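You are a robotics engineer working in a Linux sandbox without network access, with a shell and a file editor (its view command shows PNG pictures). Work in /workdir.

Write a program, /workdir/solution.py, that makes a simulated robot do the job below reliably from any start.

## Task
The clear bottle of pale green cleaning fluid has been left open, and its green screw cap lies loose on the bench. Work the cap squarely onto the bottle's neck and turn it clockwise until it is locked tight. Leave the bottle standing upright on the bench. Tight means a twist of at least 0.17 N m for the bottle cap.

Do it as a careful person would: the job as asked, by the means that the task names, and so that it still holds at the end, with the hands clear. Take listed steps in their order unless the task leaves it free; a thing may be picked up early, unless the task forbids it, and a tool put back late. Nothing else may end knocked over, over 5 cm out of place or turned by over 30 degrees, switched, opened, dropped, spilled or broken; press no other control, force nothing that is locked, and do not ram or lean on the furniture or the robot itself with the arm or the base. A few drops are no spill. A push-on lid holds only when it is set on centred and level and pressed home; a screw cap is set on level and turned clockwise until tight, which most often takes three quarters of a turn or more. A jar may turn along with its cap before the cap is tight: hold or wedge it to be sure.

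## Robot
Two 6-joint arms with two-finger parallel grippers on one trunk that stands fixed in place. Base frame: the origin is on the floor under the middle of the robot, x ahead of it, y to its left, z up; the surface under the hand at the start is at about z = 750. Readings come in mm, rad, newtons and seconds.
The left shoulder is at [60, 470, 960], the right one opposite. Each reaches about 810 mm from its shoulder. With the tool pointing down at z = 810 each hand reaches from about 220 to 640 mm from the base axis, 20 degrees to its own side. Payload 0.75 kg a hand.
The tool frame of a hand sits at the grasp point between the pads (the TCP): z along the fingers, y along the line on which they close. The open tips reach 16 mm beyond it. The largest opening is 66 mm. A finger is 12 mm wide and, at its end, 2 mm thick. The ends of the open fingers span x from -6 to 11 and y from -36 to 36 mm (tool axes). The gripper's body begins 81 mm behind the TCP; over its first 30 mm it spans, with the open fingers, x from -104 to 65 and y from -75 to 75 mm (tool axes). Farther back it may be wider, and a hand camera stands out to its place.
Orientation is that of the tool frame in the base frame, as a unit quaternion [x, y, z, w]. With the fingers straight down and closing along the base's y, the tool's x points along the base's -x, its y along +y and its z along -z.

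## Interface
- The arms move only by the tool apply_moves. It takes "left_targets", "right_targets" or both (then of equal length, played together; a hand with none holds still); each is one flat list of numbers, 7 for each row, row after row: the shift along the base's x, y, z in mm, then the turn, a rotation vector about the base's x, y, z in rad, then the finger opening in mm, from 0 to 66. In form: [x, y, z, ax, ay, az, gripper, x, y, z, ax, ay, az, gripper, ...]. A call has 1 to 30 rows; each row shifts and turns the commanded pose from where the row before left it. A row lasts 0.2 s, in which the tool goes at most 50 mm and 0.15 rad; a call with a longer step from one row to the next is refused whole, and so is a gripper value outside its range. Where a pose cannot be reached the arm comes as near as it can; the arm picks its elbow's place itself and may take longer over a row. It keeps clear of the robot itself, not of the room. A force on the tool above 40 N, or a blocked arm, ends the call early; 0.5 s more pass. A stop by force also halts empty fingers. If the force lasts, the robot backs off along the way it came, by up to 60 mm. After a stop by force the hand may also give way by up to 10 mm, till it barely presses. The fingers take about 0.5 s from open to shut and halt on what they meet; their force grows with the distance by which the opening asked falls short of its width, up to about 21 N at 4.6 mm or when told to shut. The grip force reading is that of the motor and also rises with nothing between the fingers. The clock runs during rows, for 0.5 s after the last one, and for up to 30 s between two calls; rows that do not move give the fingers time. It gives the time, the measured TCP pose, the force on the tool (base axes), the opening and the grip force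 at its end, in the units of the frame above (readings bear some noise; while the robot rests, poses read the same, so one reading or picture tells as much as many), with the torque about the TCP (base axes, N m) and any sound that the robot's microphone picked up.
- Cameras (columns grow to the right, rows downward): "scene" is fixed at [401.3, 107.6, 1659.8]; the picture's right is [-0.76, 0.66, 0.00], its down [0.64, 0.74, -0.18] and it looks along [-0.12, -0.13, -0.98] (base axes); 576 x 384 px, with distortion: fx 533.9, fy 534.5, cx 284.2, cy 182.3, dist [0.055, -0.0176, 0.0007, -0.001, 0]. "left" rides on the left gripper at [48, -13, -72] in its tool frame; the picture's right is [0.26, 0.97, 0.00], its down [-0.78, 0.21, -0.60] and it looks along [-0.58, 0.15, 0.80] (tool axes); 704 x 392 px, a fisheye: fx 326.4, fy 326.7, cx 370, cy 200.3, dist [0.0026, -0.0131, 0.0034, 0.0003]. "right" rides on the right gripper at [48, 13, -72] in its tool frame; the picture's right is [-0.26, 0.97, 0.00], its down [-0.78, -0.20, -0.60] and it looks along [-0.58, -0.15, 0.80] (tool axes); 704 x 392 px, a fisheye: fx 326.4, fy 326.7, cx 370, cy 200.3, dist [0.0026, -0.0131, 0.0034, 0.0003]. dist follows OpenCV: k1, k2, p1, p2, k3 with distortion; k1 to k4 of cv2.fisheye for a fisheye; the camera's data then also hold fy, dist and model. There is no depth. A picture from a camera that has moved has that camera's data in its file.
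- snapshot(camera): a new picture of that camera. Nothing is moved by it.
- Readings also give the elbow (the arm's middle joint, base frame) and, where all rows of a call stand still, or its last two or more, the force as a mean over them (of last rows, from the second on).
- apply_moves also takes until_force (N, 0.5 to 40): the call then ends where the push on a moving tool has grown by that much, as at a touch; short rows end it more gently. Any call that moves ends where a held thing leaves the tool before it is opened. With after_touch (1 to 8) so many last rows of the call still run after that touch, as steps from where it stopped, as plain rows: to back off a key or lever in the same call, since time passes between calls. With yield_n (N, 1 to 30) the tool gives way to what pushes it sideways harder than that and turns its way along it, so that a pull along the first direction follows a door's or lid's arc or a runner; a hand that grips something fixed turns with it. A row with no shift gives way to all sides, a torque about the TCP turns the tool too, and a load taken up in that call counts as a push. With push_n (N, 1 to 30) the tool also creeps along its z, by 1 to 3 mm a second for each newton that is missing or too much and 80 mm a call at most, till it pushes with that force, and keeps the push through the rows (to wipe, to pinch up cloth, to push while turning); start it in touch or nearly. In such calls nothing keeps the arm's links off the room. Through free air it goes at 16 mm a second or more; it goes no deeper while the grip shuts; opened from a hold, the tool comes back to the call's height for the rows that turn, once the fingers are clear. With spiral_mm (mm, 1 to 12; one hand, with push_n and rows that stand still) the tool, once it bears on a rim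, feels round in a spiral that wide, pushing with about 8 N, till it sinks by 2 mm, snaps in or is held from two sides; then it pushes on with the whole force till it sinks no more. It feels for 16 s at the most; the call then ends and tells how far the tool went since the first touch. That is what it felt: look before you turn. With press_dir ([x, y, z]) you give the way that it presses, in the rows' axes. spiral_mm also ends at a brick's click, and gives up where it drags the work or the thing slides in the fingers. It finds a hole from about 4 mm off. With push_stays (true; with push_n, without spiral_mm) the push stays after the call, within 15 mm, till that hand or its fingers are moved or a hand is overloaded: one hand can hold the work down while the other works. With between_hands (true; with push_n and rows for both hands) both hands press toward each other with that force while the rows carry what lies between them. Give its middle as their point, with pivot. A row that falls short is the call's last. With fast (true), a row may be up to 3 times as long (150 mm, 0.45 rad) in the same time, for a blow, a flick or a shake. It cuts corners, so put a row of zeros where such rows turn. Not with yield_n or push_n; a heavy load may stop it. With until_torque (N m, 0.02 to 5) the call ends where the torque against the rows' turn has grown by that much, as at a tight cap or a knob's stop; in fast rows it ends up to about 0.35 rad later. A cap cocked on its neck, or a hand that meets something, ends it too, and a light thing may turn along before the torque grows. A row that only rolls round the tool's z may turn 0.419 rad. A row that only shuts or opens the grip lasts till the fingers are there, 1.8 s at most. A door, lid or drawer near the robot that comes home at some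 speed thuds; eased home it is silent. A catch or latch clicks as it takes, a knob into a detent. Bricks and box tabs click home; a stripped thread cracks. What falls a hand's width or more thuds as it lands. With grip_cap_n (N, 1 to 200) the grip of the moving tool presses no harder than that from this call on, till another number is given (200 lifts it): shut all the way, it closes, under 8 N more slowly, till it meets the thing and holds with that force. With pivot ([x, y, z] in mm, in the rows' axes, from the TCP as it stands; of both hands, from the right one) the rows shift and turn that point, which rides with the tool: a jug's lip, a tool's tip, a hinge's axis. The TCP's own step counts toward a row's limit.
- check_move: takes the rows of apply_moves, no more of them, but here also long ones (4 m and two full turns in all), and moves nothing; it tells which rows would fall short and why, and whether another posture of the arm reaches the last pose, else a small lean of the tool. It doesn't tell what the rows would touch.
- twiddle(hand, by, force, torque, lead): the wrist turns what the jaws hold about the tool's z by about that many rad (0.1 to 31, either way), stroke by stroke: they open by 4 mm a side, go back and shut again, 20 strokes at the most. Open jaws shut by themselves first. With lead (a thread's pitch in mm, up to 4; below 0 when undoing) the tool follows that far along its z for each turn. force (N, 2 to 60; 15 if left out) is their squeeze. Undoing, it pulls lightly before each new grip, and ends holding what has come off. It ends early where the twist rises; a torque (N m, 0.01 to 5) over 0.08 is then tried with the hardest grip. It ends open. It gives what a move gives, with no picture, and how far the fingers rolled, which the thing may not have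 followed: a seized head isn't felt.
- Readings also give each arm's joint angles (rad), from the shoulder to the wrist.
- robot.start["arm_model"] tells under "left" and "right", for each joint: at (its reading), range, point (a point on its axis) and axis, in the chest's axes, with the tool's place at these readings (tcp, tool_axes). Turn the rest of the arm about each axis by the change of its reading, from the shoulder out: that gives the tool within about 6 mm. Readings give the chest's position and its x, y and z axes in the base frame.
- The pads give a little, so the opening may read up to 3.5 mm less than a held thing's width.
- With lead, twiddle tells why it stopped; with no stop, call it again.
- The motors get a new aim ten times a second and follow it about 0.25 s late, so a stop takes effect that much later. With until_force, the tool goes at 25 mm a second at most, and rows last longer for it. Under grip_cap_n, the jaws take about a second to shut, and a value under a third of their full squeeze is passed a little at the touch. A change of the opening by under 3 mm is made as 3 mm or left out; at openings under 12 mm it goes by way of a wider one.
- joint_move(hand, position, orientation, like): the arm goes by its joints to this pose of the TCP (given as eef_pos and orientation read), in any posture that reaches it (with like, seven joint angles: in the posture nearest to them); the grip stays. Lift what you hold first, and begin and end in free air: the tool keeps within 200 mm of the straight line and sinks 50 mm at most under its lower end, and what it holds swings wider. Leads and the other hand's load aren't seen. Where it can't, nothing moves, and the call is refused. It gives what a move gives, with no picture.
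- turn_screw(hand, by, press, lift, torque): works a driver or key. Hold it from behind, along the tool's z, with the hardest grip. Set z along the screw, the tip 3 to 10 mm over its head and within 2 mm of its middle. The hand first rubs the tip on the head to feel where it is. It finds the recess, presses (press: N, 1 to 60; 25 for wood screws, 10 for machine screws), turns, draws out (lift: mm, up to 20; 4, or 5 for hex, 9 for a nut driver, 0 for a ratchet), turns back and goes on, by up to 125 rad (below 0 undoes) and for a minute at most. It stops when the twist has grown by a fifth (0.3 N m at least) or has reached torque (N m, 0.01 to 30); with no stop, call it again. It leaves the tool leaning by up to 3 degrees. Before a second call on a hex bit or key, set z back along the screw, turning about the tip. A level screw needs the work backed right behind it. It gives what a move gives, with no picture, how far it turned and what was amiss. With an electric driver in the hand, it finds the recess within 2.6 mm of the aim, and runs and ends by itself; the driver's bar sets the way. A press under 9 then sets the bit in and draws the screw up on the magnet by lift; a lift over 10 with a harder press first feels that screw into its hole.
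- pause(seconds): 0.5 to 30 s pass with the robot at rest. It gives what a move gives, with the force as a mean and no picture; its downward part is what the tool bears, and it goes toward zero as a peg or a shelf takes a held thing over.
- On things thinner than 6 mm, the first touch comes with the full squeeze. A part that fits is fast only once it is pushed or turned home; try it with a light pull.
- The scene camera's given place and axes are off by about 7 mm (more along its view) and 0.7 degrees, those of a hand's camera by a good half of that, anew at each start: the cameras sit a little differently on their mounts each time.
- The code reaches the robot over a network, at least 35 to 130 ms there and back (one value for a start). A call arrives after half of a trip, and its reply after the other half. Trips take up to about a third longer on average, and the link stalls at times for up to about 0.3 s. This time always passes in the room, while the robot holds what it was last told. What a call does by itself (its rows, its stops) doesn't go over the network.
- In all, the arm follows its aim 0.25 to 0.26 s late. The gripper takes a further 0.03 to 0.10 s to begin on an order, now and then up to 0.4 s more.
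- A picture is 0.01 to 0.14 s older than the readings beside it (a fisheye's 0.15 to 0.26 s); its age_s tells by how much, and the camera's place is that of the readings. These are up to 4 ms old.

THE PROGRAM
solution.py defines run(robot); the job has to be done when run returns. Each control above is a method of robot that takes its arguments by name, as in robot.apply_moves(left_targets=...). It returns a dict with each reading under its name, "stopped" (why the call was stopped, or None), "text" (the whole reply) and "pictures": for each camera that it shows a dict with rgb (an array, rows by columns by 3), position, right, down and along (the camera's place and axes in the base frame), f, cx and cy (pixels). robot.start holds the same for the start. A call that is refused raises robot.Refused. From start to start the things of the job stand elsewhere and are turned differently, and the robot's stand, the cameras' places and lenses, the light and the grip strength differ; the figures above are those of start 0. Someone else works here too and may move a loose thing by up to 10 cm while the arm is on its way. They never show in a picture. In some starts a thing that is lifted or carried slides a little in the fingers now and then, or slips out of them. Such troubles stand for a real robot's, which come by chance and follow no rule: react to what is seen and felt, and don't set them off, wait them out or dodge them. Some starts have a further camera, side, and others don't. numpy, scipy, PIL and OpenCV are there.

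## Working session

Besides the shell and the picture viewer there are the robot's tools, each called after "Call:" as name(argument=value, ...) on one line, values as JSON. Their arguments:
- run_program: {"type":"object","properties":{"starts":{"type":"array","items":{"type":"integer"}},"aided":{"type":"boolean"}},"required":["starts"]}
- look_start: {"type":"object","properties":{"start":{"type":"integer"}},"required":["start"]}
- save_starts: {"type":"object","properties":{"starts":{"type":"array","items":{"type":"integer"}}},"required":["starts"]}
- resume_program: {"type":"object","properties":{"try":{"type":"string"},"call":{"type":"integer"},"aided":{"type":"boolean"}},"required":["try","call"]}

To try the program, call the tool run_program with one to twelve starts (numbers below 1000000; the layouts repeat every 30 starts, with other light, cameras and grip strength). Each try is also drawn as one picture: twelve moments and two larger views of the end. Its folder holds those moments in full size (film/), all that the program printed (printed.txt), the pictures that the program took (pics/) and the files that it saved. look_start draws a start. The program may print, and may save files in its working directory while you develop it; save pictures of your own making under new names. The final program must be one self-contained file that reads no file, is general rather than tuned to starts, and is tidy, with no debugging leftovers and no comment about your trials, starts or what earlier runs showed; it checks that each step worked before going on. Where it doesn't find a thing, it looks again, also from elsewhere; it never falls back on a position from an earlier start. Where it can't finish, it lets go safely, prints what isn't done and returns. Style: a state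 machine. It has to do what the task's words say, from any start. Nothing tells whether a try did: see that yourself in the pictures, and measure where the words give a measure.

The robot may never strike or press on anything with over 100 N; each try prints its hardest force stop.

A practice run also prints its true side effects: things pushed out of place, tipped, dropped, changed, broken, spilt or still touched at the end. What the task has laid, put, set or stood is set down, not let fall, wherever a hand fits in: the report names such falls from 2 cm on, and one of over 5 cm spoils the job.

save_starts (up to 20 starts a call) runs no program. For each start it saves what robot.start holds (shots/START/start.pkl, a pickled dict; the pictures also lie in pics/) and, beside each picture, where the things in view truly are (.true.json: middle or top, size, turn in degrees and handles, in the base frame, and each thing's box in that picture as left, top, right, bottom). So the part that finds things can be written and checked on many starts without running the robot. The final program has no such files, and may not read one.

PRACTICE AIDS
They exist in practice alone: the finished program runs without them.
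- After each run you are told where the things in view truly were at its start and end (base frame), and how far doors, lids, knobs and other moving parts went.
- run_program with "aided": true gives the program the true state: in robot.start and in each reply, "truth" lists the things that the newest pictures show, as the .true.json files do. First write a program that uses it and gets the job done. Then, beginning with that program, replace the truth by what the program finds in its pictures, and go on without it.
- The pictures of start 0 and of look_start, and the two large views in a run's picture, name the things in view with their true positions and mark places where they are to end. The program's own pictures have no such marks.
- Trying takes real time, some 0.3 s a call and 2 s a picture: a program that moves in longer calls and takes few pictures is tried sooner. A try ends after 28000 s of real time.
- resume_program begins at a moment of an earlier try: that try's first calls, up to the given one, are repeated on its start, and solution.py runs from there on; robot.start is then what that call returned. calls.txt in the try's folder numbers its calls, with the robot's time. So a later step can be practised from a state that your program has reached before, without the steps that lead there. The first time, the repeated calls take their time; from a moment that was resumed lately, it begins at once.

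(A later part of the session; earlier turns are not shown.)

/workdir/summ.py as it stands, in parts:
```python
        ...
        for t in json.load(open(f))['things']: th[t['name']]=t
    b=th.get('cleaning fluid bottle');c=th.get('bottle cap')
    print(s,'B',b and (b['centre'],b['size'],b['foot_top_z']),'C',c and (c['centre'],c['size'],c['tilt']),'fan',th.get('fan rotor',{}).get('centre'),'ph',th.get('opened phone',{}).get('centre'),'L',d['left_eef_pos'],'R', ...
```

View /workdir/pics/side.png

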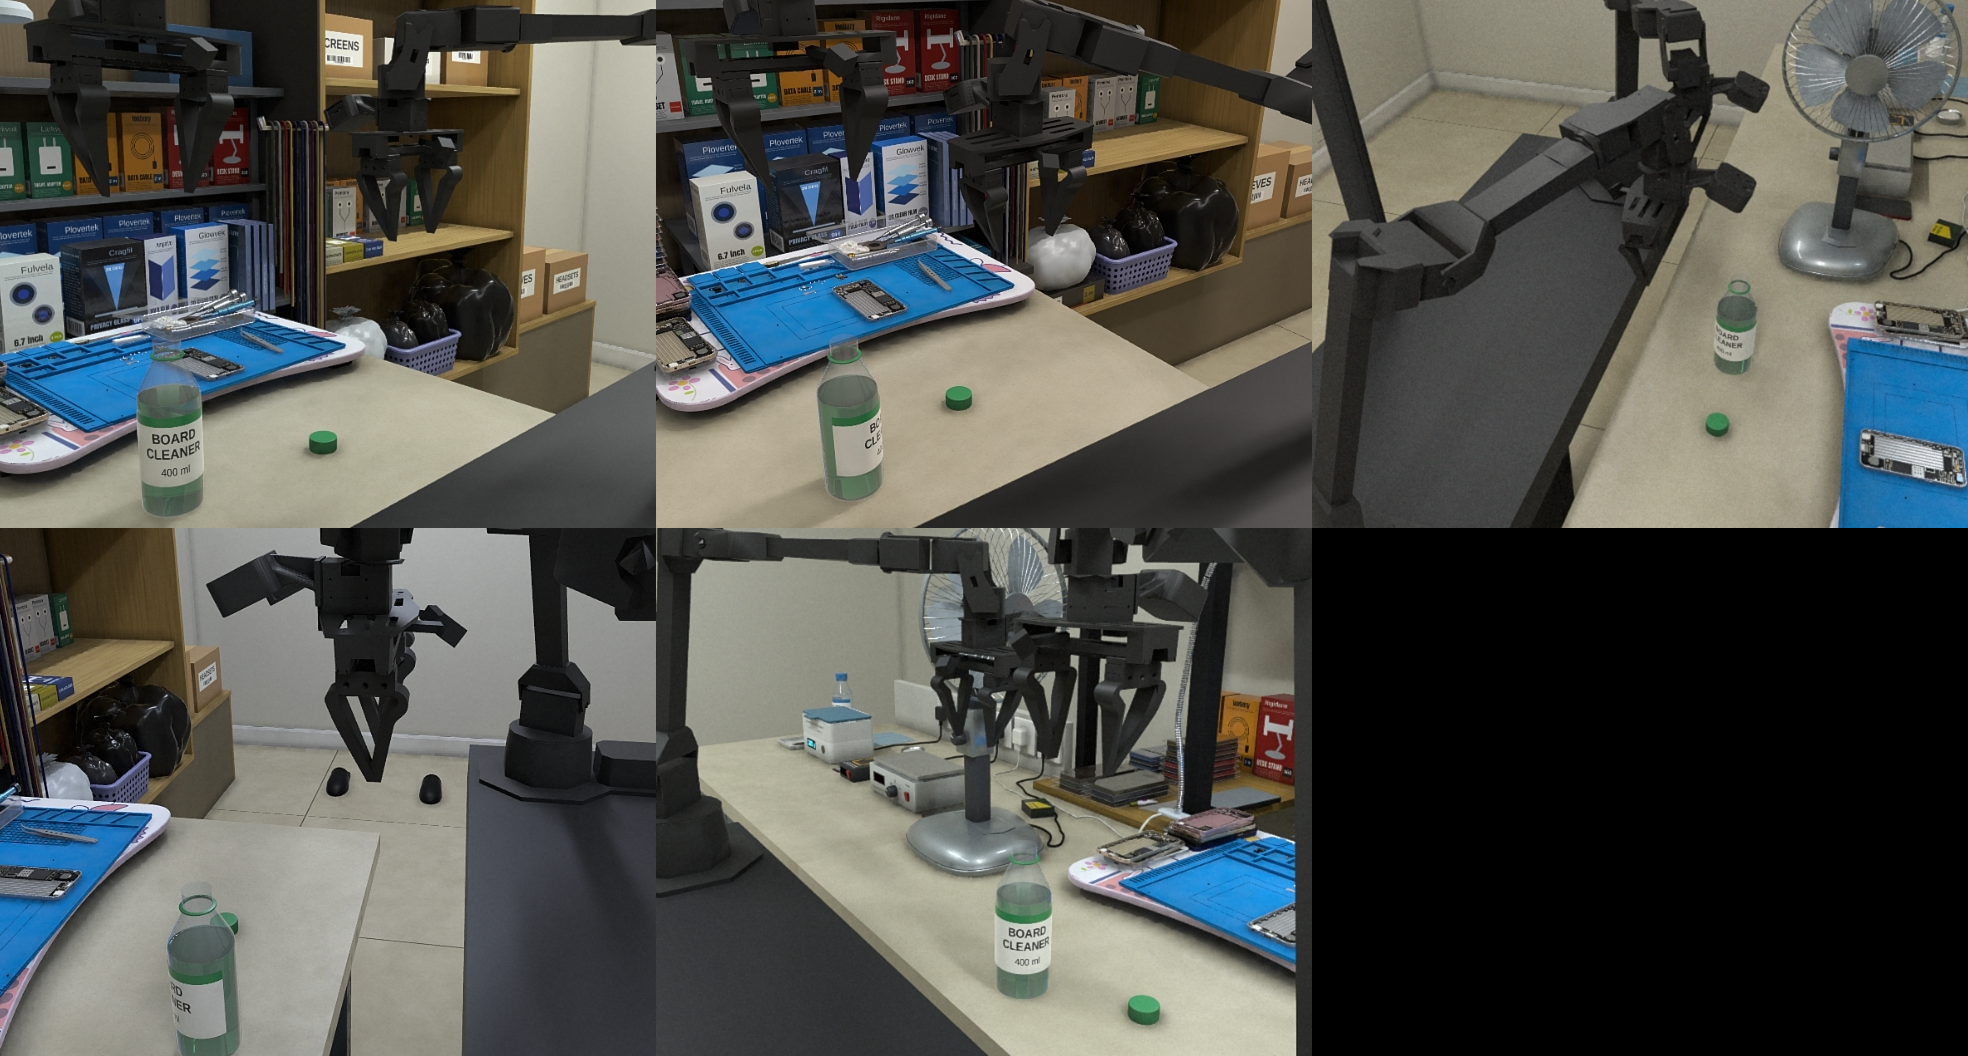

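```bash
cd /workdir; cat > geo.py <<'E'
import numpy as np, cv2, pickle, json, glob
def load(s):
    d=pickle.load(open(f'/workdir/shots/{s}/start.pkl','rb'))
    th={}
    for f in glob.glob(f'/workdir/shots/{s}/pics/*.true.json'):
        for t in json.load(open(f))['things']: th[t['name']]=t
    return d,th
def project(p,P):
    P=np.atleast_2d(np.asarray(P,float))-np.asarray(p['position'])
    X=P@np.asarray(p['right']);Y=P@np.asarray(p['down']);Z=P@np.asarray(p['along'])
    k=np.asarray(p['dist'])
    if p['model']=='fisheye':
        r=np.hypot(X,Y)+1e-12;t=np.arctan2(r,Z)
        td=t*(1+k[0]*t**2+k[1]*t**4+k[2]*t**6+k[3]*t**8)
        x=X/r*td;y=Y/r*td
    else:
        a=X/Z;b=Y/Z;r2=a*a+b*b
        g=1+k[0]*r2+k[1]*r2**2+k[4]*r2**3
        x=a*g+2*k[2]*a*b+k[3]*(r2+2*a*a);y=b*g+k[2]*(r2+2*b*b)+2*k[3]*a*b
    return np.stack([p['f']*x+p['cx'],p['fy']*y+p['cy']],1)
E
cat > crop.py <<'E'
from geo import *
ims=[]
for s in [10,15,29,36]:
    d,th=load(s);p=d['pictures']['side'];c=np.array(th['cleaning fluid bottle']['centre'])
    u=project(p,c)[0]
    im=cv2.copyMakeBorder(p['rgb'][:,:,::-1],0,100,0,0,0)
    x0=int(u[0]-50);y0=int(u[1]-110)
    K=5
    cr=cv2.resize(im[y0:y0+220,x0:x0+100],None,fx=K,fy=K,interpolation=cv2.INTER_CUBIC)
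    for z in range(750,931,10):
        q=(project(p,[c[0],c[1],z])[0]-[x0,y0]+.5)*K
        cv2.circle(cr,(int(q[0]),int(q[1])),2,(0,0,255),-1)
        if z%50==0: cv2.putText(cr,str(z),(int(q[0])+5,int(q[1])),0,.5,(0,0,255))
    ims.append(cr)
cv2.imwrite('pics/crop.png',np.hstack(ims))
E
python3 crop.py
```

```text
(no output)
```

View /workdir/pics/crop.png

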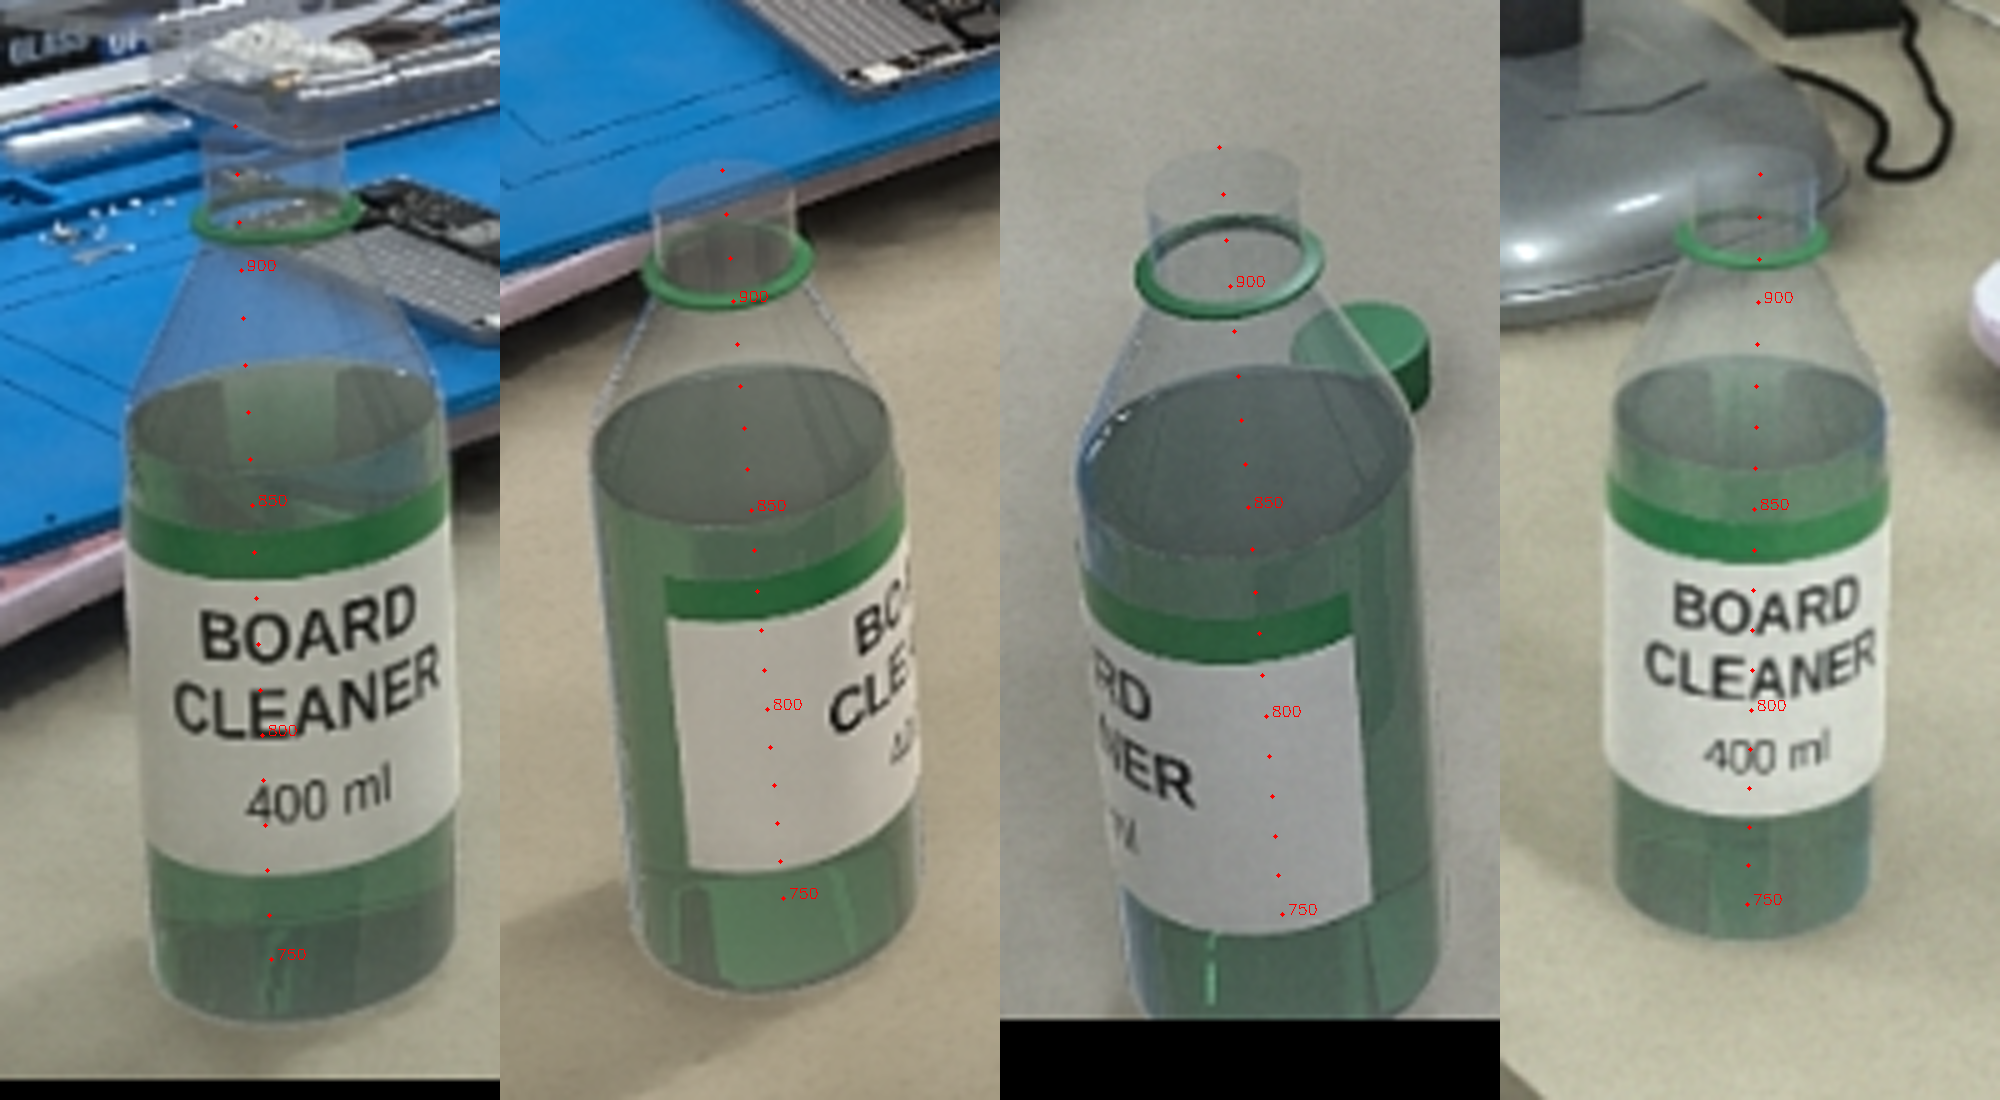

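```bash
cd /workdir; cat > solution.py <<'E'
import numpy as np, pickle, time
from scipy.spatial.transform import Rotation as Rot
LOG=[]
DOWN=Rot.from_matrix(np.diag([-1.,1,-1]))
class B:
    def __init__(s,robot):
        s.r=robot; s.last=robot.start; s.grip={'left':66.,'right':66.}
    def note(s,tag,o):
        s.last={**s.last,**o}
        LOG.append((tag,{k:v for k,v in o.items()}))
        return o
    def pose(s,h): return np.array(s.last[h+'_eef_pos'],float),Rot.from_quat(s.last[h+'_orientation'])
    def shift(s,h,d=(0,0,0),w=(0,0,0),grip=None,step=35,tail=0,**kw):
        d=np.array(d,float);w=np.array(w,float)
        if grip is not None: s.grip[h]=grip
        n=max(1,int(np.ceil(max(np.linalg.norm(d)/step,np.linalg.norm(w)/.14))))
        rows=[[*(d/n),*(w/n),s.grip[h]]]*n+[[0]*6+[s.grip[h]]]*tail
        o=s.r.apply_moves(**{h+'_targets':[float(x) for r in rows for x in r]},**kw)
        s.note('move',o)
        print('  mv',h,d.round(1),w.round(3),'->',o[h+'_eef_pos'],(Rot.from_quat(o[h+'_orientation'])*DOWN.inv()).as_rotvec(degrees=True).round(1),'F',o[h+'_wrist_force'],'M',o[h+'_moment'],o[h+'_width'],o[h+'_grasp_force'],o['stopped'],o['t'])
        return o
    def goto(s,h,p,R,n=2,**kw):
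        for i in range(n):
            q,Q=s.pose(h)
            o=s.shift(h,np.array(p)-q,(R*Q.inv()).as_rotvec(),**kw)
        return o
    def snap(s,c):
        o=s.r.snapshot(camera=c); s.note('snap',{**{k:v for k,v in s.last.items() if k!='arm_model'},**o}); return o
def tr(o,name):
    for t in o['truth'] if isinstance(o['truth'],list) else o['truth']['things']:
        if name in t['name']: return t
def run(robot):
    b=B(robot)
    try:
        print(robot.start['truth'])
        print([x for x in dir(robot) if not x.startswith('_')])
        cap=np.array(tr(robot.start,'cap')['centre']);bot=np.array(tr(robot.start,'fluid')['centre'])
        o=b.goto('right',cap+[0,0,250],DOWN,n=3)
        print(o['text']);print(o.keys(),o['pictures'].keys())
        o=b.snap('right');print(o['text']);print(o.keys())
        for z in (150,80,40):
            b.goto('right',cap+[0,0,z],DOWN,n=3);b.snap('right')
        for d in [(1,0,0)]*6+[(-1,0,0)]*8+[(0,1,0)]*6+[(0,-1,0)]*8+[(0,0,1)]*6+[(0,0,-1)]*8:
            b.shift('right',d)
        b.snap('right');b.snap('scene')
    finally:
        pickle.dump(LOG,open('log.pkl','wb'))
E
```

```text
(no output)
```

Call:
run_program(starts=[0], aided=true)

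```text
start 0: the program ran to its end; ended at 44 s after 60 calls; force stops 0; side effects: none; picture: runs/003_start0/film.png
truly, at the start (base frame, mm): cleaning fluid bottle middle [468.0, 93.0, 839.0], turned -59.0 degrees; bottle cap middle [420.0, -50.0, 758.0], turned -90.0 degrees; fan rotor middle [547.0, 410.0, 1156.0], turned to -0.2 degrees (shut 0.0, open 360.0); tilting fan head middle [547.0, 439.0, 1157.0], turned to -0.0 degrees (shut 0.0, open 30.0); speaker module middle [642.0, -77.0, 789.0], turned -88.0 degrees; opened phone middle [692.0, -56.0, 789.0], turned -88.0 degrees; logic board middle [702.0, -64.0, 788.0], turned -88.0 degrees
truly, at the end (base frame, mm): cleaning fluid bottle middle [468.0, 93.0, 839.0], turned -59.0 degrees; bottle cap middle [420.0, -50.0, 758.0], turned -90.0 degrees; speaker module middle [642.0, -77.0, 789.0], turned -88.0 degrees; opened phone middle [692.0, -56.0, 789.0], turned -88.0 degrees; logic board middle [702.0, -64.0, 788.0], turned -88.0 degrees; curved tweezers middle [719.0, -189.0, 787.0], turned -5.0 degrees; tweezer arm middle [709.0, -186.0, 792.0], turned to 3.2 degrees (shut 0.0, open 3.0); fan rotor middle [547.0, 410.0, 1156.0], turned to -0.2 degrees (shut 0.0, open 360.0); rear camera middle [753.0, -74.0, 789.0], turned -88.0 degrees; repair mat middle [750.0, -50.0, 786.0], turned -88.0 degrees; speaker module middle [649.0, 206.0, 800.0], turned -85.0 degrees; tilting fan head middle [547.0, 439.0, 1157.0], turned to -0.0 degrees (shut 0.0, open 30.0); lap desk middle [767.0, -22.0, 766.0], turned -90.0 degrees; right folding leg middle [768.0, -137.0, 760.0], turned to 0.1 degrees (shut 0.0, open 102.0); connector plate middle [775.0, 8.0, 786.0], turned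 -87.0 degrees; front camera middle [803.0, -60.0, 787.0], turned -88.0 degrees
truly, parts that move: fan rotor turns from 0 (shut) to 360 (open) degrees: -0.2 at the start, -0.2 to -0.2 on the way, -0.2 at the end; tilting fan head turns from 0 (shut) to 30 (open) degrees: -0 at the start, -0 to -0 on the way, -0 at the end; tweezer arm turns from 0 (shut) to 3 (open) degrees: 3.2 at the start, 3.2 to 3.2 on the way, 3.2 at the end; right folding leg turns from 0 (shut) to 102 (open) degrees: 0.1 at the start, 0.1 to 0.1 on the way, 0.1 at the end
.1 None 29.9
  mv right [ 0. -1.  0.] [0. 0. 0.] -> [414.5, -49.5, 787.9] [-0.9  0.8  0.3] F [11.1, 14.7, 0.1] M [-0.37, 0.32, -0.07] 66.1 0.0 None 30.7
  mv right [ 0. -1.  0.] [0. 0. 0.] -> [414.8, -50.3, 787.0] [-0.9  0.8  0.3] F [11.1, 14.0, 0.8] M [-0.37, 0.28, -0.04] 66.1 0.1 None 31.5
  mv right [ 0. -1.  0.] [0. 0. 0.] -> [414.3, -51.7, 785.5] [-1.   0.9  0.2] F [12.7, 16.1, -0.4] M [-0.36, 0.31, -0.02] 66.1 0.1 None 32.2
  mv right [ 0. -1.  0.] [0. 0. 0.] -> [413.6, -53.6, 782.7] [-1.3  1.1  0.3] F [14.4, 17.2, -2.2] M [-0.37, 0.31, -0.06] 66.1 0.1 None 33.0
  mv right [0. 0. 1.] [0. 0. 0.] -> [414.0, -54.1, 782.6] [-1.3  1.1  0.3] F [12.9, 17.2, -3.4] M [-0.17, 0.17, -0.02] 66.1 0.0 None 33.8
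  mv right [0. 0. 1.] [0. 0. 0.] -> [413.7, -54.1, 782.8] [-1.3  1.1  0.3] F [2.8, 4.0, -5.0] M [0.24, -0.2, -0.02] 66.1 0.1 None 34.5
  mv right [0. 0. 1.] [0. 0. 0.] -> [413.8, -54.1, 782.9] [-1.3  1.1  0.2] F [3.0, 3.8, -4.6] M [0.24, -0.22, -0.01] 66.1 0.2 None 35.3
  mv right [0. 0. 1.] [0. 0. 0.] -> [413.7, -54.3, 783.1] [-1.4  1.1  0.2] F [2.9, 4.1, -5.2] M [0.34, -0.3, 0.0] 66.1 0.0 None 36.0
  mv right [0. 0. 1.] [0. 0. 0.] -> [413.5, -54.6, 783.3] [-1.4  1.1  0.2] F [3.2, 5.0, -5.4] M [0.35, -0.25, -0.03] 66.1 0.1 None 36.8
  mv right [0. 0. 1.] [0. 0. 0.] -> [413.7, -54.9, 783.6] [-1.5  1.3  0.2] F [6.0, 7.8, -6.1] M [0.35, -0.3, -0.04] 66.1 0.1 None 37.6
  mv right [ 0.  0. -1.] [0. 0. 0.] -> [413.7, -54.9, 783.7] [-1.5  1.3  0.2] F [9.9, 11.3, -4.6] M [0.12, -0.12, 0.0] 66.1 0.1 None 38.3
  mv right [ 0.  0. -1.] [0. 0. 0.] -> [413.7, -55.0, 783.8] [-1.5  1.3  0.2] F [10.6, 13.2, -4.4] M [0.0, 0.02, 0.0] 66.1 0.0 None 39.1
  mv right [ 0.  0. -1.] [0. 0. 0.] -> [413.7, -55.0, 783.9] [-1.5  1.3  0.2] F [11.9, 13.7, -3.7] M [-0.19, 0.18, -0.02] 66.1 0.0 None 39.9
  mv right [ 0.  0. -1.] [0. 0. 0.] -> [413.7, -55.1, 783.9] [-1.5  1.3  0.2] F [11.5, 14.3, -3.1] M [-0.34, 0.26, 0.0] 66.1 0.1 None 40.6
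  mv right [ 0.  0. -1.] [0. 0. 0.] -> [413.9, -54.8, 783.9] [-1.4  1.1  0.2] F [12.1, 13.0, -2.1] M [-0.36, 0.31, -0.03] 66.1 0.1 None 41.4
  mv right [ 0.  0. -1.] [0. 0. 0.] -> [414.0, -54.7, 784.0] [-1.3  1.1  0.2] F [7.9, 9.2, -1.6] M [-0.34, 0.29, 0.02] 66.1 0.1 None 42.2
  mv right [ 0.  0. -1.] [0. 0. 0.] -> [414.1, -54.5, 784.0] [-1.3  1.1  0.2] F [5.3, 8.8, -0.9] M [-0.34, 0.31, 0.04] 66.1 0.1 None 42.9
  mv right [ 0.  0. -1.] [0. 0. 0.] -> [414.8, -53.9, 783.8] [-1.1  0.9  0.2] F [11.8, 12.6, -0.1] M [-0.32, 0.27, 0.03] 66.1 0.0 None 43.7
```

```bash
cd /workdir; ls runs/003_start0 runs/003_start0/pics | head -40; cut -c1-400 runs/003_start0/printed.txt | head -100; head -5 runs/003_start0/calls.txt
```

```text
runs/003_start0:
calls.txt
film
film.png
log.pkl
pics
printed.txt
solution.py

runs/003_start0/pics:
000_left.json
000_left.png
000_right.json
000_right.png
000_scene.json
000_scene.png
004_right.json
004_right.png
009_right.json
009_right.png
013_right.json
013_right.png
018_right.json
018_right.png
067_right.json
067_right.png
068_scene.json
068_scene.png
[{'name': 'cleaning fluid bottle', 'centre': [468.0, 93.0, 839.0], 'size': [64.0, 64.0, 178.0], 'yaw': -59.0, 'tilt': 0, 'foot_top_z': [750.0, 928.0]}, {'name': 'bottle cap', 'centre': [420.0, -50.0, 758.0], 'size': [34.0, 34.0, 16.0], 'yaw': -90.0, 'tilt': 0, 'foot_top_z': [750.0, 766.0]}, {'name': 'fan rotor', 'centre': [547.0, 410.0, 1156.0], 'moves': 'turns', 'axis': [0.0, -1.0, 0.0], 'pivot':
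['Refused', 'start']
  mv right [ 79.3  47.  -24.9] [ 0.01  -0.008  0.   ] -> [417.5, -49.6, 1009.7] [ 0.1 -0.1  0.2] F [-3.6, -3.2, 1.3] M [-0.04, 0.05, -0.04] 66.1 0.1 None 1.4
  mv right [ 2.5 -0.4 -1.7] [-0.002  0.002 -0.004] -> [420.3, -50.3, 1007.8] [ 0.2 -0.1  0. ] F [-9.0, -8.8, -2.7] M [0.3, -0.31, 0.04] 66.1 0.1 None 2.2
  mv right [-0.3  0.3  0.2] [-0.004  0.002  0.   ] -> [420.4, -50.5, 1007.7] [ 0.1 -0.1 -0.1] F [-6.8, -6.4, -0.9] M [0.32, -0.26, 0.04] 66.1 0.1 None 3.3
t: 3.3
left_eef_pos: [297.2, 192.9, 1091.2]
left_orientation: [0.0, 1.0, 0.005, -0.004]
left_wrist_force: [1.1, -0.9, 2.4]
left_moment: [-0.04, 0.07, 0.0]
left_width: 66.1
left_grasp_force: 0.1
left_joint angles: [0.862, 0.031, 0.0, 1.429, 0.0, 1.693, 0.862]
left_elbow: [105.0, 418.1, 1258.0]
right_eef_pos: [420.4, -50.5, 1007.7]
right_orientation: [0.001, 1.0, 0.001, 0.001]
right_wrist_force: [-6.8, -6.4, -0.9]
right_moment: [0.32, -0.26, 0.04]
right_width: 66.1
right_grasp_force: 0.1
right_joint angles: [0.86, 0.927, 0.0, 0.251, 0.0, 1.962, 0.862]
right_elbow: [240.1, -261.0, 1093.0]
right joints allow a turn about the tool's z of: [0.0, 0.0]
chest position: [0.0, -0.1, 959.9]
chest axes: [[1.0, 0.0, 0.0], [0.0, 1.0, 0.0], [0.0, 0.0, 1.0]]
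dict_keys(['stopped', 'text', 't', 'left_eef_pos', 'left_orientation', 'left_wrist_force', 'left_moment', 'left_width', 'left_grasp_force', 'left_joint angles', 'left_elbow', 'right_eef_pos', 'right_orientation', 'right_wrist_force', 'right_moment', 'right_width', 'right_grasp_force', 'right_joint angles', 'right_elbow', "right joints allow a turn about the tool's z of", 'chest position', 'chest a
taken
dict_keys(['stopped', 'text', 'taken', 'truth', 'pictures'])
  mv right [ -0.4   0.5 -99.7] [-0.002  0.002  0.002] -> [419.9, -51.6, 892.8] [-1.6  1.4 -0.1] F [20.3, 24.4, 1.1] M [-0.26, 0.24, 0.0] 66.1 0.0 None 4.5
  mv right [ 0.1  1.6 15.2] [ 0.028 -0.024  0.002] -> [420.8, -50.4, 904.7] [-0.1  0.1 -0.1] F [22.7, 25.0, 2.5] M [-0.35, 0.29, -0.01] 66.1 0.0 None 5.3
  mv right [-0.8  0.4  3.3] [ 0.002 -0.002  0.002] -> [420.2, -50.4, 906.2] [-0.1  0.1 -0.1] F [9.4, 10.5, -3.5] M [0.32, -0.3, 0.0] 66.1 0.0 None 6.1
  mv right [ -0.2   0.4 -68.2] [ 0.002 -0.002  0.002] -> [421.1, -49.0, 863.9] [ 1.7 -1.5  0.1] F [4.2, 5.8, 5.3] M [-0.29, 0.26, -0.02] 66.1 0.1 None 7.1
  mv right [ -1.1  -1.  -25.9] [-0.03   0.026 -0.002] -> [417.9, -52.6, 835.1] [-0.1  0.1  0.1] F [-12.4, -14.5, -0.2] M [-0.01, -0.03, 0.07] 66.1 0.2 None 7.9
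  mv right [2.1 2.6 2.9] [ 0.002 -0.002 -0.002] -> [419.6, -49.7, 836.2] [-0.1  0.1  0.1] F [-18.0, -21.7, 0.2] M [0.35, -0.32, 0.02] 66.1 0.1 None 8.8
  mv right [  0.4  -0.3 -38.2] [ 0.002 -0.002 -0.002] -> [421.4, -48.0, 803.0] [ 0.3 -0.3  0.1] F [4.0, 4.7, 4.4] M [-0.32, 0.28, 0.03] 66.1 0.0 None 9.9
  mv right [-1.4 -2.  -5. ] [-0.006  0.006 -0.002] -> [419.3, -50.3, 796.5] [ 0.2 -0.2 -0.2] F [-1.7, -1.9, 4.0] M [-0.03, 0.02, 0.02] 66.1 0.0 None 10.8
  mv right [0.7 0.3 1.5] [-0.004  0.004  0.004] -> [419.1, -50.5, 795.3] [ 0.1 -0.1 -0.2] F [-11.0, -13.2, 2.8] M [0.32, -0.36, -0.01] 66.1 0.0 None 11.5
  mv right [1. 0. 0.] [0. 0. 0.] -> [418.7, -51.4, 794.3] [-0.3  0.2  0.2] F [-17.3, -19.7, 2.1] M [0.31, -0.28, -0.04] 66.1 0.1 None 12.3
  mv right [1. 0. 0.] [0. 0. 0.] -> [419.2, -50.5, 794.5] [-0.3  0.3  0.2] F [-17.7, -20.4, 1.4] M [0.34, -0.31, -0.02] 66.1 0.0 None 13.1
  mv right [1. 0. 0.] [0. 0. 0.] -> [419.9, -50.7, 794.6] [-0.3  0.3  0.3] F [-17.4, -18.8, 1.9] M [0.35, -0.3, -0.03] 66.1 0.1 None 13.9
  mv right [1. 0. 0.] [0. 0. 0.] -> [421.0, -50.6, 794.5] [-0.3  0.3  0.3] F [-18.3, -20.3, 2.3] M [0.35, -0.29, -0.03] 66.1 0.1 None 14.7
  mv right [1. 0. 0.] [0. 0. 0.] -> [422.3, -50.3, 794.3] [-0.3  0.3  0.3] F [-18.2, -20.5, 0.9] M [0.35, -0.33, 0.01] 66.1 0.1 None 15.4
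  mv right [1. 0. 0.] [0. 0. 0.] -> [423.0, -50.5, 794.0] [-0.3  0.3  0.3] F [-19.4, -20.1, 1.3] M [0.3, -0.32, -0.03] 66.1 0.0 None 16.2
  mv right [-1.  0.  0.] [0. 0. 0.] -> [423.2, -50.4, 794.0] [-0.3  0.3  0.3] F [-7.3, -8.7, 2.8] M [0.05, -0.07, 0.01] 66.1 0.2 None 16.9
  mv right [-1.  0.  0.] [0. 0. 0.] -> [423.2, -50.4, 794.0] [-0.3  0.3  0.3] F [-7.5, -8.7, 2.2] M [0.05, -0.07, 0.0] 66.1 0.0 None 17.7
  mv right [-1.  0.  0.] [0. 0. 0.] -> [423.1, -50.5, 793.8] [-0.3  0.3  0.3] F [3.9, 5.0, 2.7] M [-0.25, 0.18, 0.03] 66.1 0.2 None 18.5
  mv right [-1.  0.  0.] [0. 0. 0.] -> [422.7, -50.3, 793.6] [-0.3  0.3  0.3] F [5.1, 5.0, 2.0] M [-0.15, 0.09, 0.01] 66.1 0.0 None 19.2
  mv right [-1.  0.  0.] [0. 0. 0.] -> [421.1, -51.4, 791.5] [-0.6  0.5  0.3] F [9.6, 10.6, 2.0] M [-0.35, 0.32, 0.03] 66.1 0.0 None 20.0
  mv right [-1.  0.  0.] [0. 0. 0.] -> [419.5, -52.5, 788.8] [-0.8  0.7  0.3] F [11.0, 11.0, 0.4] M [-0.37, 0.28, 0.05] 66.1 0.1 None 20.8
  mv right [-1.  0.  0.] [0. 0. 0.] -> [419.0, -52.0, 788.7] [-0.8  0.7  0.3] F [9.8, 11.8, 1.7] M [-0.37, 0.31, 0.05] 66.1 0.2 None 21.5
  mv right [-1.  0.  0.] [0. 0. 0.] -> [417.3, -53.0, 786.6] [-1.   0.9  0.2] F [12.2, 13.1, 0.0] M [-0.36, 0.31, 0.01] 66.1 0.0 None 22.3
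  mv right [0. 1. 0.] [0. 0. 0.] -> [416.7, -52.7, 786.5] [-1.   0.9  0.2] F [-2.8, -3.2, -1.1] M [0.03, -0.03, 0.01] 66.1 0.0 None 23.1
  mv right [0. 1. 0.] [0. 0. 0.] -> [416.3, -52.2, 786.6] [-1.   0.9  0.3] F [-2.5, -3.5, -2.2] M [0.04, -0.04, 0.1] 66.1 0.1 None 23.8
  mv right [0. 1. 0.] [0. 0. 0.] -> [415.5, -50.8, 787.4] [-0.9  0.8  0.3] F [-12.2, -16.6, -1.5] M [0.37, -0.34, 0.01] 66.1 0.0 None 24.6
  mv right [0. 1. 0.] [0. 0. 0.] -> [415.7, -49.6, 788.6] [-0.8  0.7  0.2] F [-14.0, -17.3, -0.3] M [0.35, -0.34, 0.04] 66.1 0.0 None 25.4
  mv right [0. 1. 0.] [0. 0. 0.] -> [416.4, -47.8, 791.1] [-0.6  0.5  0.2] F [-15.1, -18.8, -0.2] M [0.36, -0.27, 0.03] 66.1 0.2 None 26.1
  mv right [0. 1. 0.] [0. 0. 0.] -> [417.5, -45.9, 793.4] [-0.5  0.2  0.2] F [-16.2, -20.5, 1.3] M [0.36, -0.31, 0.02] 66.1 0.0 None 26.9
  mv right [ 0. -1.  0.] [0. 0. 0.] -> [417.5, -45.8, 793.4] [-0.5  0.2  0.3] F [-4.3, -6.0, 1.8] M [0.06, -0.03, 0.01] 66.1 0.0 None 27.6
  mv right [ 0. -1.  0.] [0. 0. 0.] -> [417.4, -45.9, 793.3] [-0.5  0.2  0.3] F [6.4, 8.7, 1.8] M [-0.24, 0.18, -0.01] 66.1 0.0 None 28.4
  mv right [ 0. -1.  0.] [0. 0. 0.] -> [417.2, -46.1, 793.0] [-0.5  0.3  0.3] F [8.6, 9.4, 3.2] M [-0.35, 0.23, -0.02] 66.1 0.1 None 29.2
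  mv right [ 0. -1.  0.] [0. 0. 0.] -> [415.4, -48.0, 789.7] [-0.8  0.7  0.2] F [9.8, 13.4, 0.9] M [-0.38, 0.29, 0.0] 66.1 0.1 None 29.9
  mv right [ 0. -1.  0.] [0. 0. 0.] -> [414.5, -49.5, 787.9] [-0.9  0.8  0.3] F [11.1, 14.7, 0.1] M [-0.37, 0.32, -0.07] 66.1 0.0 None 30.7
  mv right [ 0. -1.  0.] [0. 0. 0.] -> [414.8, -50.3, 787.0] [-0.9  0.8  0.3] F [11.1, 14.0, 0.8] M [-0.37, 0.28, -0.04] 66.1 0.1 None 31.5
  mv right [ 0. -1.  0.] [0. 0. 0.] -> [414.3, -51.7, 785.5] [-1.   0.9  0.2] F [12.7, 16.1, -0.4] M [-0.36, 0.31, -0.02] 66.1 0.1 None 32.2
  mv right [ 0. -1.  0.] [0. 0. 0.] -> [413.6, -53.6, 782.7] [-1.3  1.1  0.3] F [14.4, 17.2, -2.2] M [-0.37, 0.31, -0.06] 66.1 0.1 None 33.0
  mv right [0. 0. 1.] [0. 0. 0.] -> [414.0, -54.1, 782.6] [-1.3  1.1  0.3] F [12.9, 17.2, -3.4] M [-0.17, 0.17, -0.02] 66.1 0.0 None 33.8
  mv right [0. 0. 1.] [0. 0. 0.] -> [413.7, -54.1, 782.8] [-1.3  1.1  0.3] F [2.8, 4.0, -5.0] M [0.24, -0.2, -0.02] 66.1 0.1 None 34.5
  mv right [0. 0. 1.] [0. 0. 0.] -> [413.8, -54.1, 782.9] [-1.3  1.1  0.2] F [3.0, 3.8, -4.6] M [0.24, -0.22, -0.01] 66.1 0.2 None 35.3
  mv right [0. 0. 1.] [0. 0. 0.] -> [413.7, -54.3, 783.1] [-1.4  1.1  0.2] F [2.9, 4.1, -5.2] M [0.34, -0.3, 0.0] 66.1 0.0 None 36.0
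  mv right [0. 0. 1.] [0. 0. 0.] -> [413.5, -54.6, 783.3] [-1.4  1.1  0.2] F [3.2, 5.0, -5.4] M [0.35, -0.25, -0.03] 66.1 0.1 None 36.8
  mv right [0. 0. 1.] [0. 0. 0.] -> [413.7, -54.9, 783.6] [-1.5  1.3  0.2] F [6.0, 7.8, -6.1] M [0.35, -0.3, -0.04] 66.1 0.1 None 37.6
  mv right [ 0.  0. -1.] [0. 0. 0.] -> [413.7, -54.9, 783.7] [-1.5  1.3  0.2] F [9.9, 11.3, -4.6] M [0.12, -0.12, 0.0] 66.1 0.1 None 38.3
  mv right [ 0.  0. -1.] [0. 0. 0.] -> [413.7, -55.0, 783.8] [-1.5  1.3  0.2] F [10.6, 13.2, -4.4] M [0.0, 0.02, 0.0] 66.1 0.0 None 39.1
  mv right [ 0.  0. -1.] [0. 0. 0.] -> [413.7, -55.0, 783.9] [-1.5  1.3  0.2] F [11.9, 13.7, -3.7] M [-0.19, 0.18, -0.02] 66.1 0.0 None 39.9
  mv right [ 0.  0. -1.] [0. 0. 0.] -> [413.7, -55.1, 783.9] [-1.5  1.3  0.2] F [11.5, 14.3, -3.1] M [-0.34, 0.26, 0.0] 66.1 0.1 None 40.6
  mv right [ 0.  0. -1.] [0. 0. 0.] -> [413.9, -54.8, 783.9] [-1.4  1.1  0.2] F [12.1, 13.0, -2.1] M [-0.36, 0.31, -0.03] 66.1 0.1 None 41.4
  mv right [ 0.  0. -1.] [0. 0. 0.] -> [414.0, -54.7, 784.0] [-1.3  1.1  0.2] F [7.9, 9.2, -1.6] M [-0.34, 0.29, 0.02] 66.1 0.1 None 42.2
  mv right [ 0.  0. -1.] [0. 0. 0.] -> [414.1, -54.5, 784.0] [-1.3  1.1  0.2] F [5.3, 8.8, -0.9] M [-0.34, 0.31, 0.04] 66.1 0.1 None 42.9
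  mv right [ 0.  0. -1.] [0. 0. 0.] -> [414.8, -53.9, 783.8] [-1.1  0.9  0.2] F [11.8, 12.6, -0.1] M [-0.32, 0.27, 0.03] 66.1 0.0 None 43.7
1 1.4 s apply_moves
2 2.2 s apply_moves
3 3.3 s apply_moves
4 3.3 s snapshot
5 4.5 s apply_moves
```

```bash
cd /workdir; cat > view.py <<'E'
import sys,pickle,numpy as np,cv2
from geo import *
L=pickle.load(open(sys.argv[1]+'/log.pkl','rb'))
ims=[]
a=np.linspace(0,2*np.pi,40)
for tag,o in L:
    if tag!='snap': continue
    for c,p in o['pictures'].items():
        im=p['rgb'][:,:,::-1].copy()
        for t in o.get('truth',[]):
            C=np.array(t['centre'])
            if 'cap' in t['name']: P=[C+np.stack([17*np.cos(a),17*np.sin(a),0*a+8],1)]
            elif 'fluid' in t['name']: P=[C+np.stack([17*np.cos(a),17*np.sin(a),0*a+71],1),C+np.stack([32*np.cos(a),32*np.sin(a),0*a-89],1)]
            else: P=[C[None]]
            for Q in P:
                for u in project(p,Q):
                    if abs(u).max()<2000: cv2.circle(im,(int(round(u[0])),int(round(u[1]))),1 if len(Q)==1 else 0,(0,0,255),-1)
        c2=np.zeros((392,704,3),np.uint8);h,w=im.shape[:2]
        if h>392: im=cv2.resize(im,(int(w*392/h),392));h,w=im.shape[:2]
        c2[:h,:w]=im;cv2.putText(c2,str(len(ims)),(5,20),0,.7,(0,255,255),2);ims.append(c2)
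if len(sys.argv)>2: ims=[ims[int(i)] for i in sys.argv[2].split(',')]
while len(ims)%2: ims.append(ims[0]*0)
cv2.imwrite('pics/v.png',np.vstack([np.hstack(ims[i:i+2]) for i in range(0,len(ims),2)]))
E
python3 view.py runs/003_start0 0,1,2,3
```

```text
(no output)
```

View /workdir/pics/v.png

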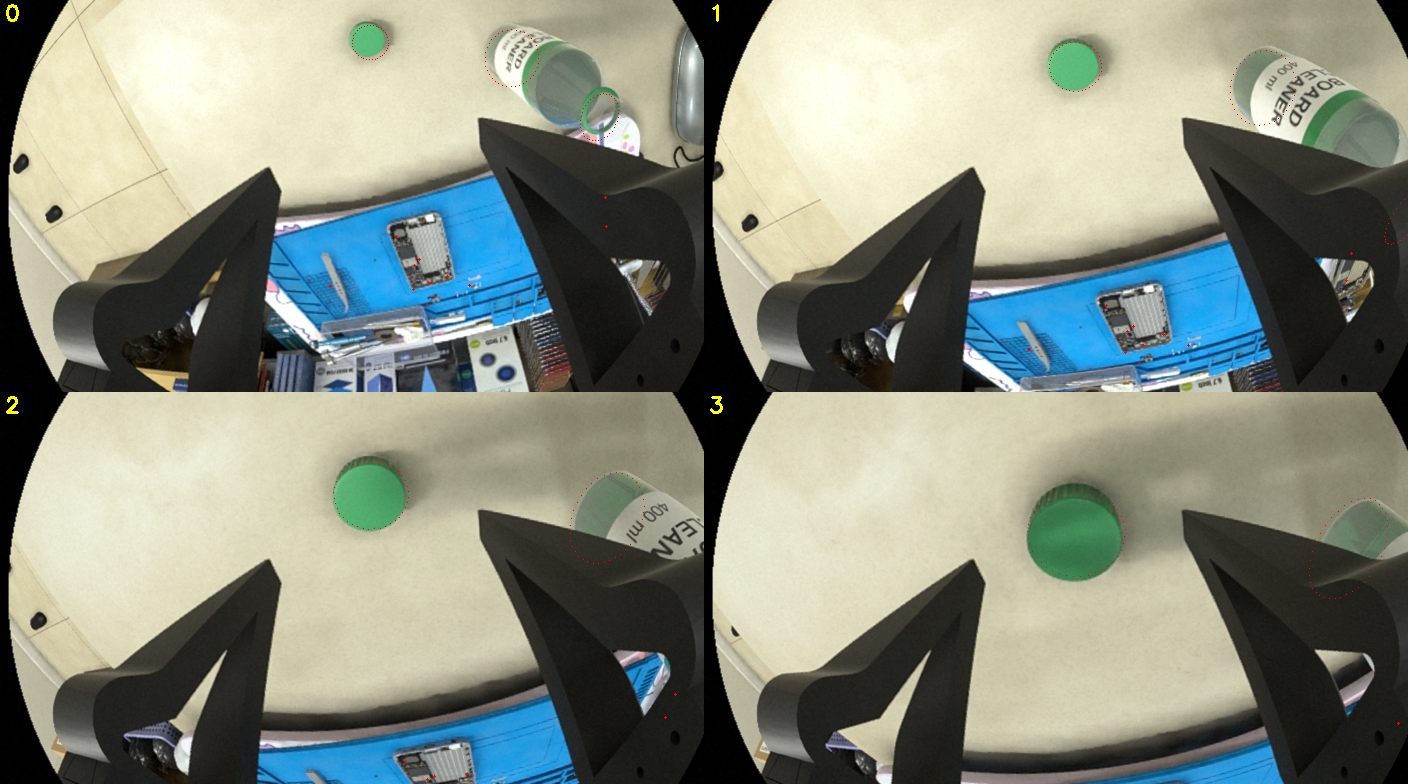

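```bash
cd /workdir; cat > camerr.py <<'E'
from geo import *
import os
from scipy.spatial.transform import Rotation as Rot
from scipy.optimize import least_squares
import itertools
def corners(t):
    s=np.array(t['size'])/2
    C=np.array(list(itertools.product([-1,1],repeat=3)))*s
    return Rot.from_euler('z',t['yaw'],degrees=True).apply(C)+t['centre']
def pert(p,x):
    R=Rot.from_rotvec(np.radians(x[:3]));q=dict(p)
    for k in('right','down','along'):q[k]=R.apply(p[k])
    q['position']=p['position']+x[3:];return q
for s in sorted(int(x) for x in os.listdir('shots') if os.path.exists(f'shots/{x}/start.pkl')):
    d,_=load(s);out=str(s)
    for c in ['scene','right','left']:
        p=d['pictures'][c]
        T=[t for t in json.load(open(f'shots/{s}/pics/000_{c}.true.json'))['things'] if 'box' in t and 'size' in t and t['tilt']==0]
        def res(x):
            q=pert(p,x);r=[x[3:]/4,x[:3]/10]
            for t in T:
                u=project(q,corners(t));r.append((np.r_[u.min(0),u.max(0)]-t['box'])/.5)
            return np.concatenate(r)
        f=least_squares(res,np.zeros(6),loss='soft_l1')
        out+=f' | {c[0]} n={len(T)} {f.x[:3].round(1)} {f.x[3:].round(0)} {np.sqrt(np.mean(f.fun[6:]**2)) if T else 0:.1f}'
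    print(out)
E
python3 camerr.py | head -24
```

```text
0 | s n=5 [0.9 0.4 0.2] [ 6. -3. 35.] 9.9 | r n=5 [-0.7 13.4 -1. ] [80. -0. 97.] 16.6 | l n=2 [15.1 -0.7 -1.8] [ -2. -56.  90.] 30.8
1 | s n=2 [-0.  -1.7 -5. ] [-12.  -3.   3.] 11.1 | r n=1 [-0.9  0.7  9. ] [-0.  0.  0.] 1.1 | l n=3 [12.2 10.6  4.3] [ 64. -92.  49.] 19.0
2 | s n=2 [ 2.3  0.1 -1.7] [-0. -1. 91.] 12.9 | r n=2 [ 0.8  5.3 -0.6] [46.  0. 36.] 8.7 | l n=2 [ 3.4 11.7  2.9] [ 67. -28.  62.] 4.9
3 | s n=10 [-0.8 -0.6  0.1] [-1.  1.  6.] 4.5 | r n=11 [-1.3 11.3 -0.6] [30. -2. 69.] 45.1 | l n=7 [7.9 2.7 1.6] [ 11. -61.  33.] 18.3
4 | s n=3 [ 0.8  0.1 -0.6] [-0.  0.  1.] 58.2 | r n=5 [-1.1 19.1  2.5] [113.  -1. 107.] 27.3 | l n=2 [15.8  4.3 10.2] [   3. -130.   84.] 2.0
5 | s n=2 [0.4 0.6 1.7] [-0. -0.  1.] 7.7 | r n=2 [-0.7  6.6 -2.3] [ 1. -1. 86.] 80.9 | l n=2 [ 10.7  -5.9 -17.4] [-37. -21.  73.] 28.5
6 | s n=2 [-0.2 -0.2 -6. ] [-5. -3. 71.] 14.5 | r n=5 [-0.7  4.1 -0. ] [19.  2. 30.] 4.1 | l n=3 [6.6 6.1 2.4] [ 52. -41.  56.] 7.8
7 | s n=3 [1.5 0.7 0.2] [-2. -7. 36.] 14.7 | r n=3 [5.  1.2 1.6] [  3. -43.  22.] 12.6 | l n=3 [14.1  5.9  4.6] [   1. -119.  115.] 6.2
8 | s n=2 [ 0.9 -0.3 -6.3] [-6.  8. 25.] 9.1 | r n=2 [-1.  14.6 -4.6] [104.  -0. 107.] 17.0 | l n=3 [ 4.9 13.1  3.5] [ 67. -33.  56.] 7.4
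9 | s n=2 [-1.1 -0.  -1.3] [-1.  3. 34.] 3.1 | r n=3 [ 0.5  6.5 -1.9] [38.  0. 44.] 7.1 | l n=2 [4.1 5.2 0.2] [ 38. -20.  17.] 2.2
10 | s n=4 [-0.5  1.2 -0.1] [ 6.  3. 29.] 8.3 | r n=4 [-2.  13.6  2.3] [92.  1. 86.] 15.7 | l n=2 [10.3 -0.5 -1.6] [ -7. -58.  63.] 13.4
11 | s n=2 [ 1.3 -0.2  2.6] [  3. -27.  19.] 6.6 | r n=2 [ 0.4 14.7 -6.9] [97. -1. 97.] 13.0 | l n=3 [ 9.7 11.5  0.3] [ 90. -60.  61.] 14.5
12 | s n=4 [ 0.3 -0.2  0.2] [-0. -0. 28.] 11.3 | r n=4 [0.9 7.8 0.8] [35.  2. 32.] 6.5 | l n=2 [-3.  16.3  5.3] [ 83. -17.  25.] 1.3
14 | s n=9 [ 0.2  0.8 -0.3] [ 2. -4. 17.] 10.8 | r n=6 [ 2.7 -1.1 -0.2] [-5. -2.  6.] 26.2 | l n=5 [ 1.9  6.7 -3. ] [ 14. -30.  43.] 20.4
15 | s n=2 [-0.6 -0.7  2.1] [ 1.  6. 69.] 7.6 | r n=3 [-0.6  3.3  1.6] [29. -2. 38.] 8.9 | l n=2 [ 3.  12.1  1.6] [ 60. -16.  90.] 9.9
16 | s n=3 [0.7 0.8 0.8] [ 0. -0. 54.] 11.4 | r n=8 [4.6 6.8 0.8] [ 19. -10.  28.] 29.0 | l n=9 [ 2.   0.3 -0.6] [  2. -19.  19.] 10.5
17 | s n=3 [ 1.4  0.3 -2.1] [  3. -28.  25.] 6.5 | r n=3 [-0.3 26.7  3.4] [174.  -0. 157.] 57.9 | l n=3 [1.8 1.4 1. ] [  5. -15.   8.] 16.8
18 | s n=3 [0.9 1.1 1.1] [ 1. -1. 48.] 13.1 | r n=3 [-1.8  7.8  0.1] [55.  1. 48.] 6.3 | l n=2 [10.   0.9  7.1] [  1. -67.  97.] 6.0
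19 | s n=2 [-0.9 -3.4 -4. ] [-47.  -3.   3.] 8.7 | r n=1 [-3.8 -1.3 10.3] [-0.  1.  0.] 1.0 | l n=3 [4.  3.9 1.5] [ 10. -26.   8.] 11.7
20 | s n=6 [0.3 0.6 0.3] [ 0. -1. 46.] 12.3 | r n=5 [-1.6  5.9  3.6] [13. -3. 48.] 16.8 | l n=3 [5.2 1.6 2.7] [ 14. -35.  28.] 25.3
21 | s n=5 [1.4 1.2 0.3] [  2. -11.  32.] 49.3 | r n=5 [-2.   8.1  4.4] [41. -1. 52.] 26.8 | l n=7 [8.  3.1 2.6] [ 15. -44.  24.] 18.5
22 | s n=2 [ 1.1 -0.4 -4.3] [ -3.  -3. 105.] 12.0 | r n=3 [-3.3  3.2  2.4] [29.  9. 32.] 3.7 | l n=9 [0.5 4.  2.7] [  6. -11.  21.] 15.3
23 | s n=3 [-0.3  0.8  0.8] [-1.  4. 29.] 6.6 | r n=3 [0.3 5.9 3.5] [27. -2. 36.] 8.9 | l n=2 [10.9  6.9  8.8] [  2. -96. 127.] 6.5
24 | s n=3 [ 0.1  2.9 -0.9] [33.  1. 39.] 9.6 | r n=3 [-3.  16.2  2.2] [115.  -0. 111.] 15.6 | l n=1 [ 16.1   0.9 -32.7] [ 0.  2. 80.] 0.3
```

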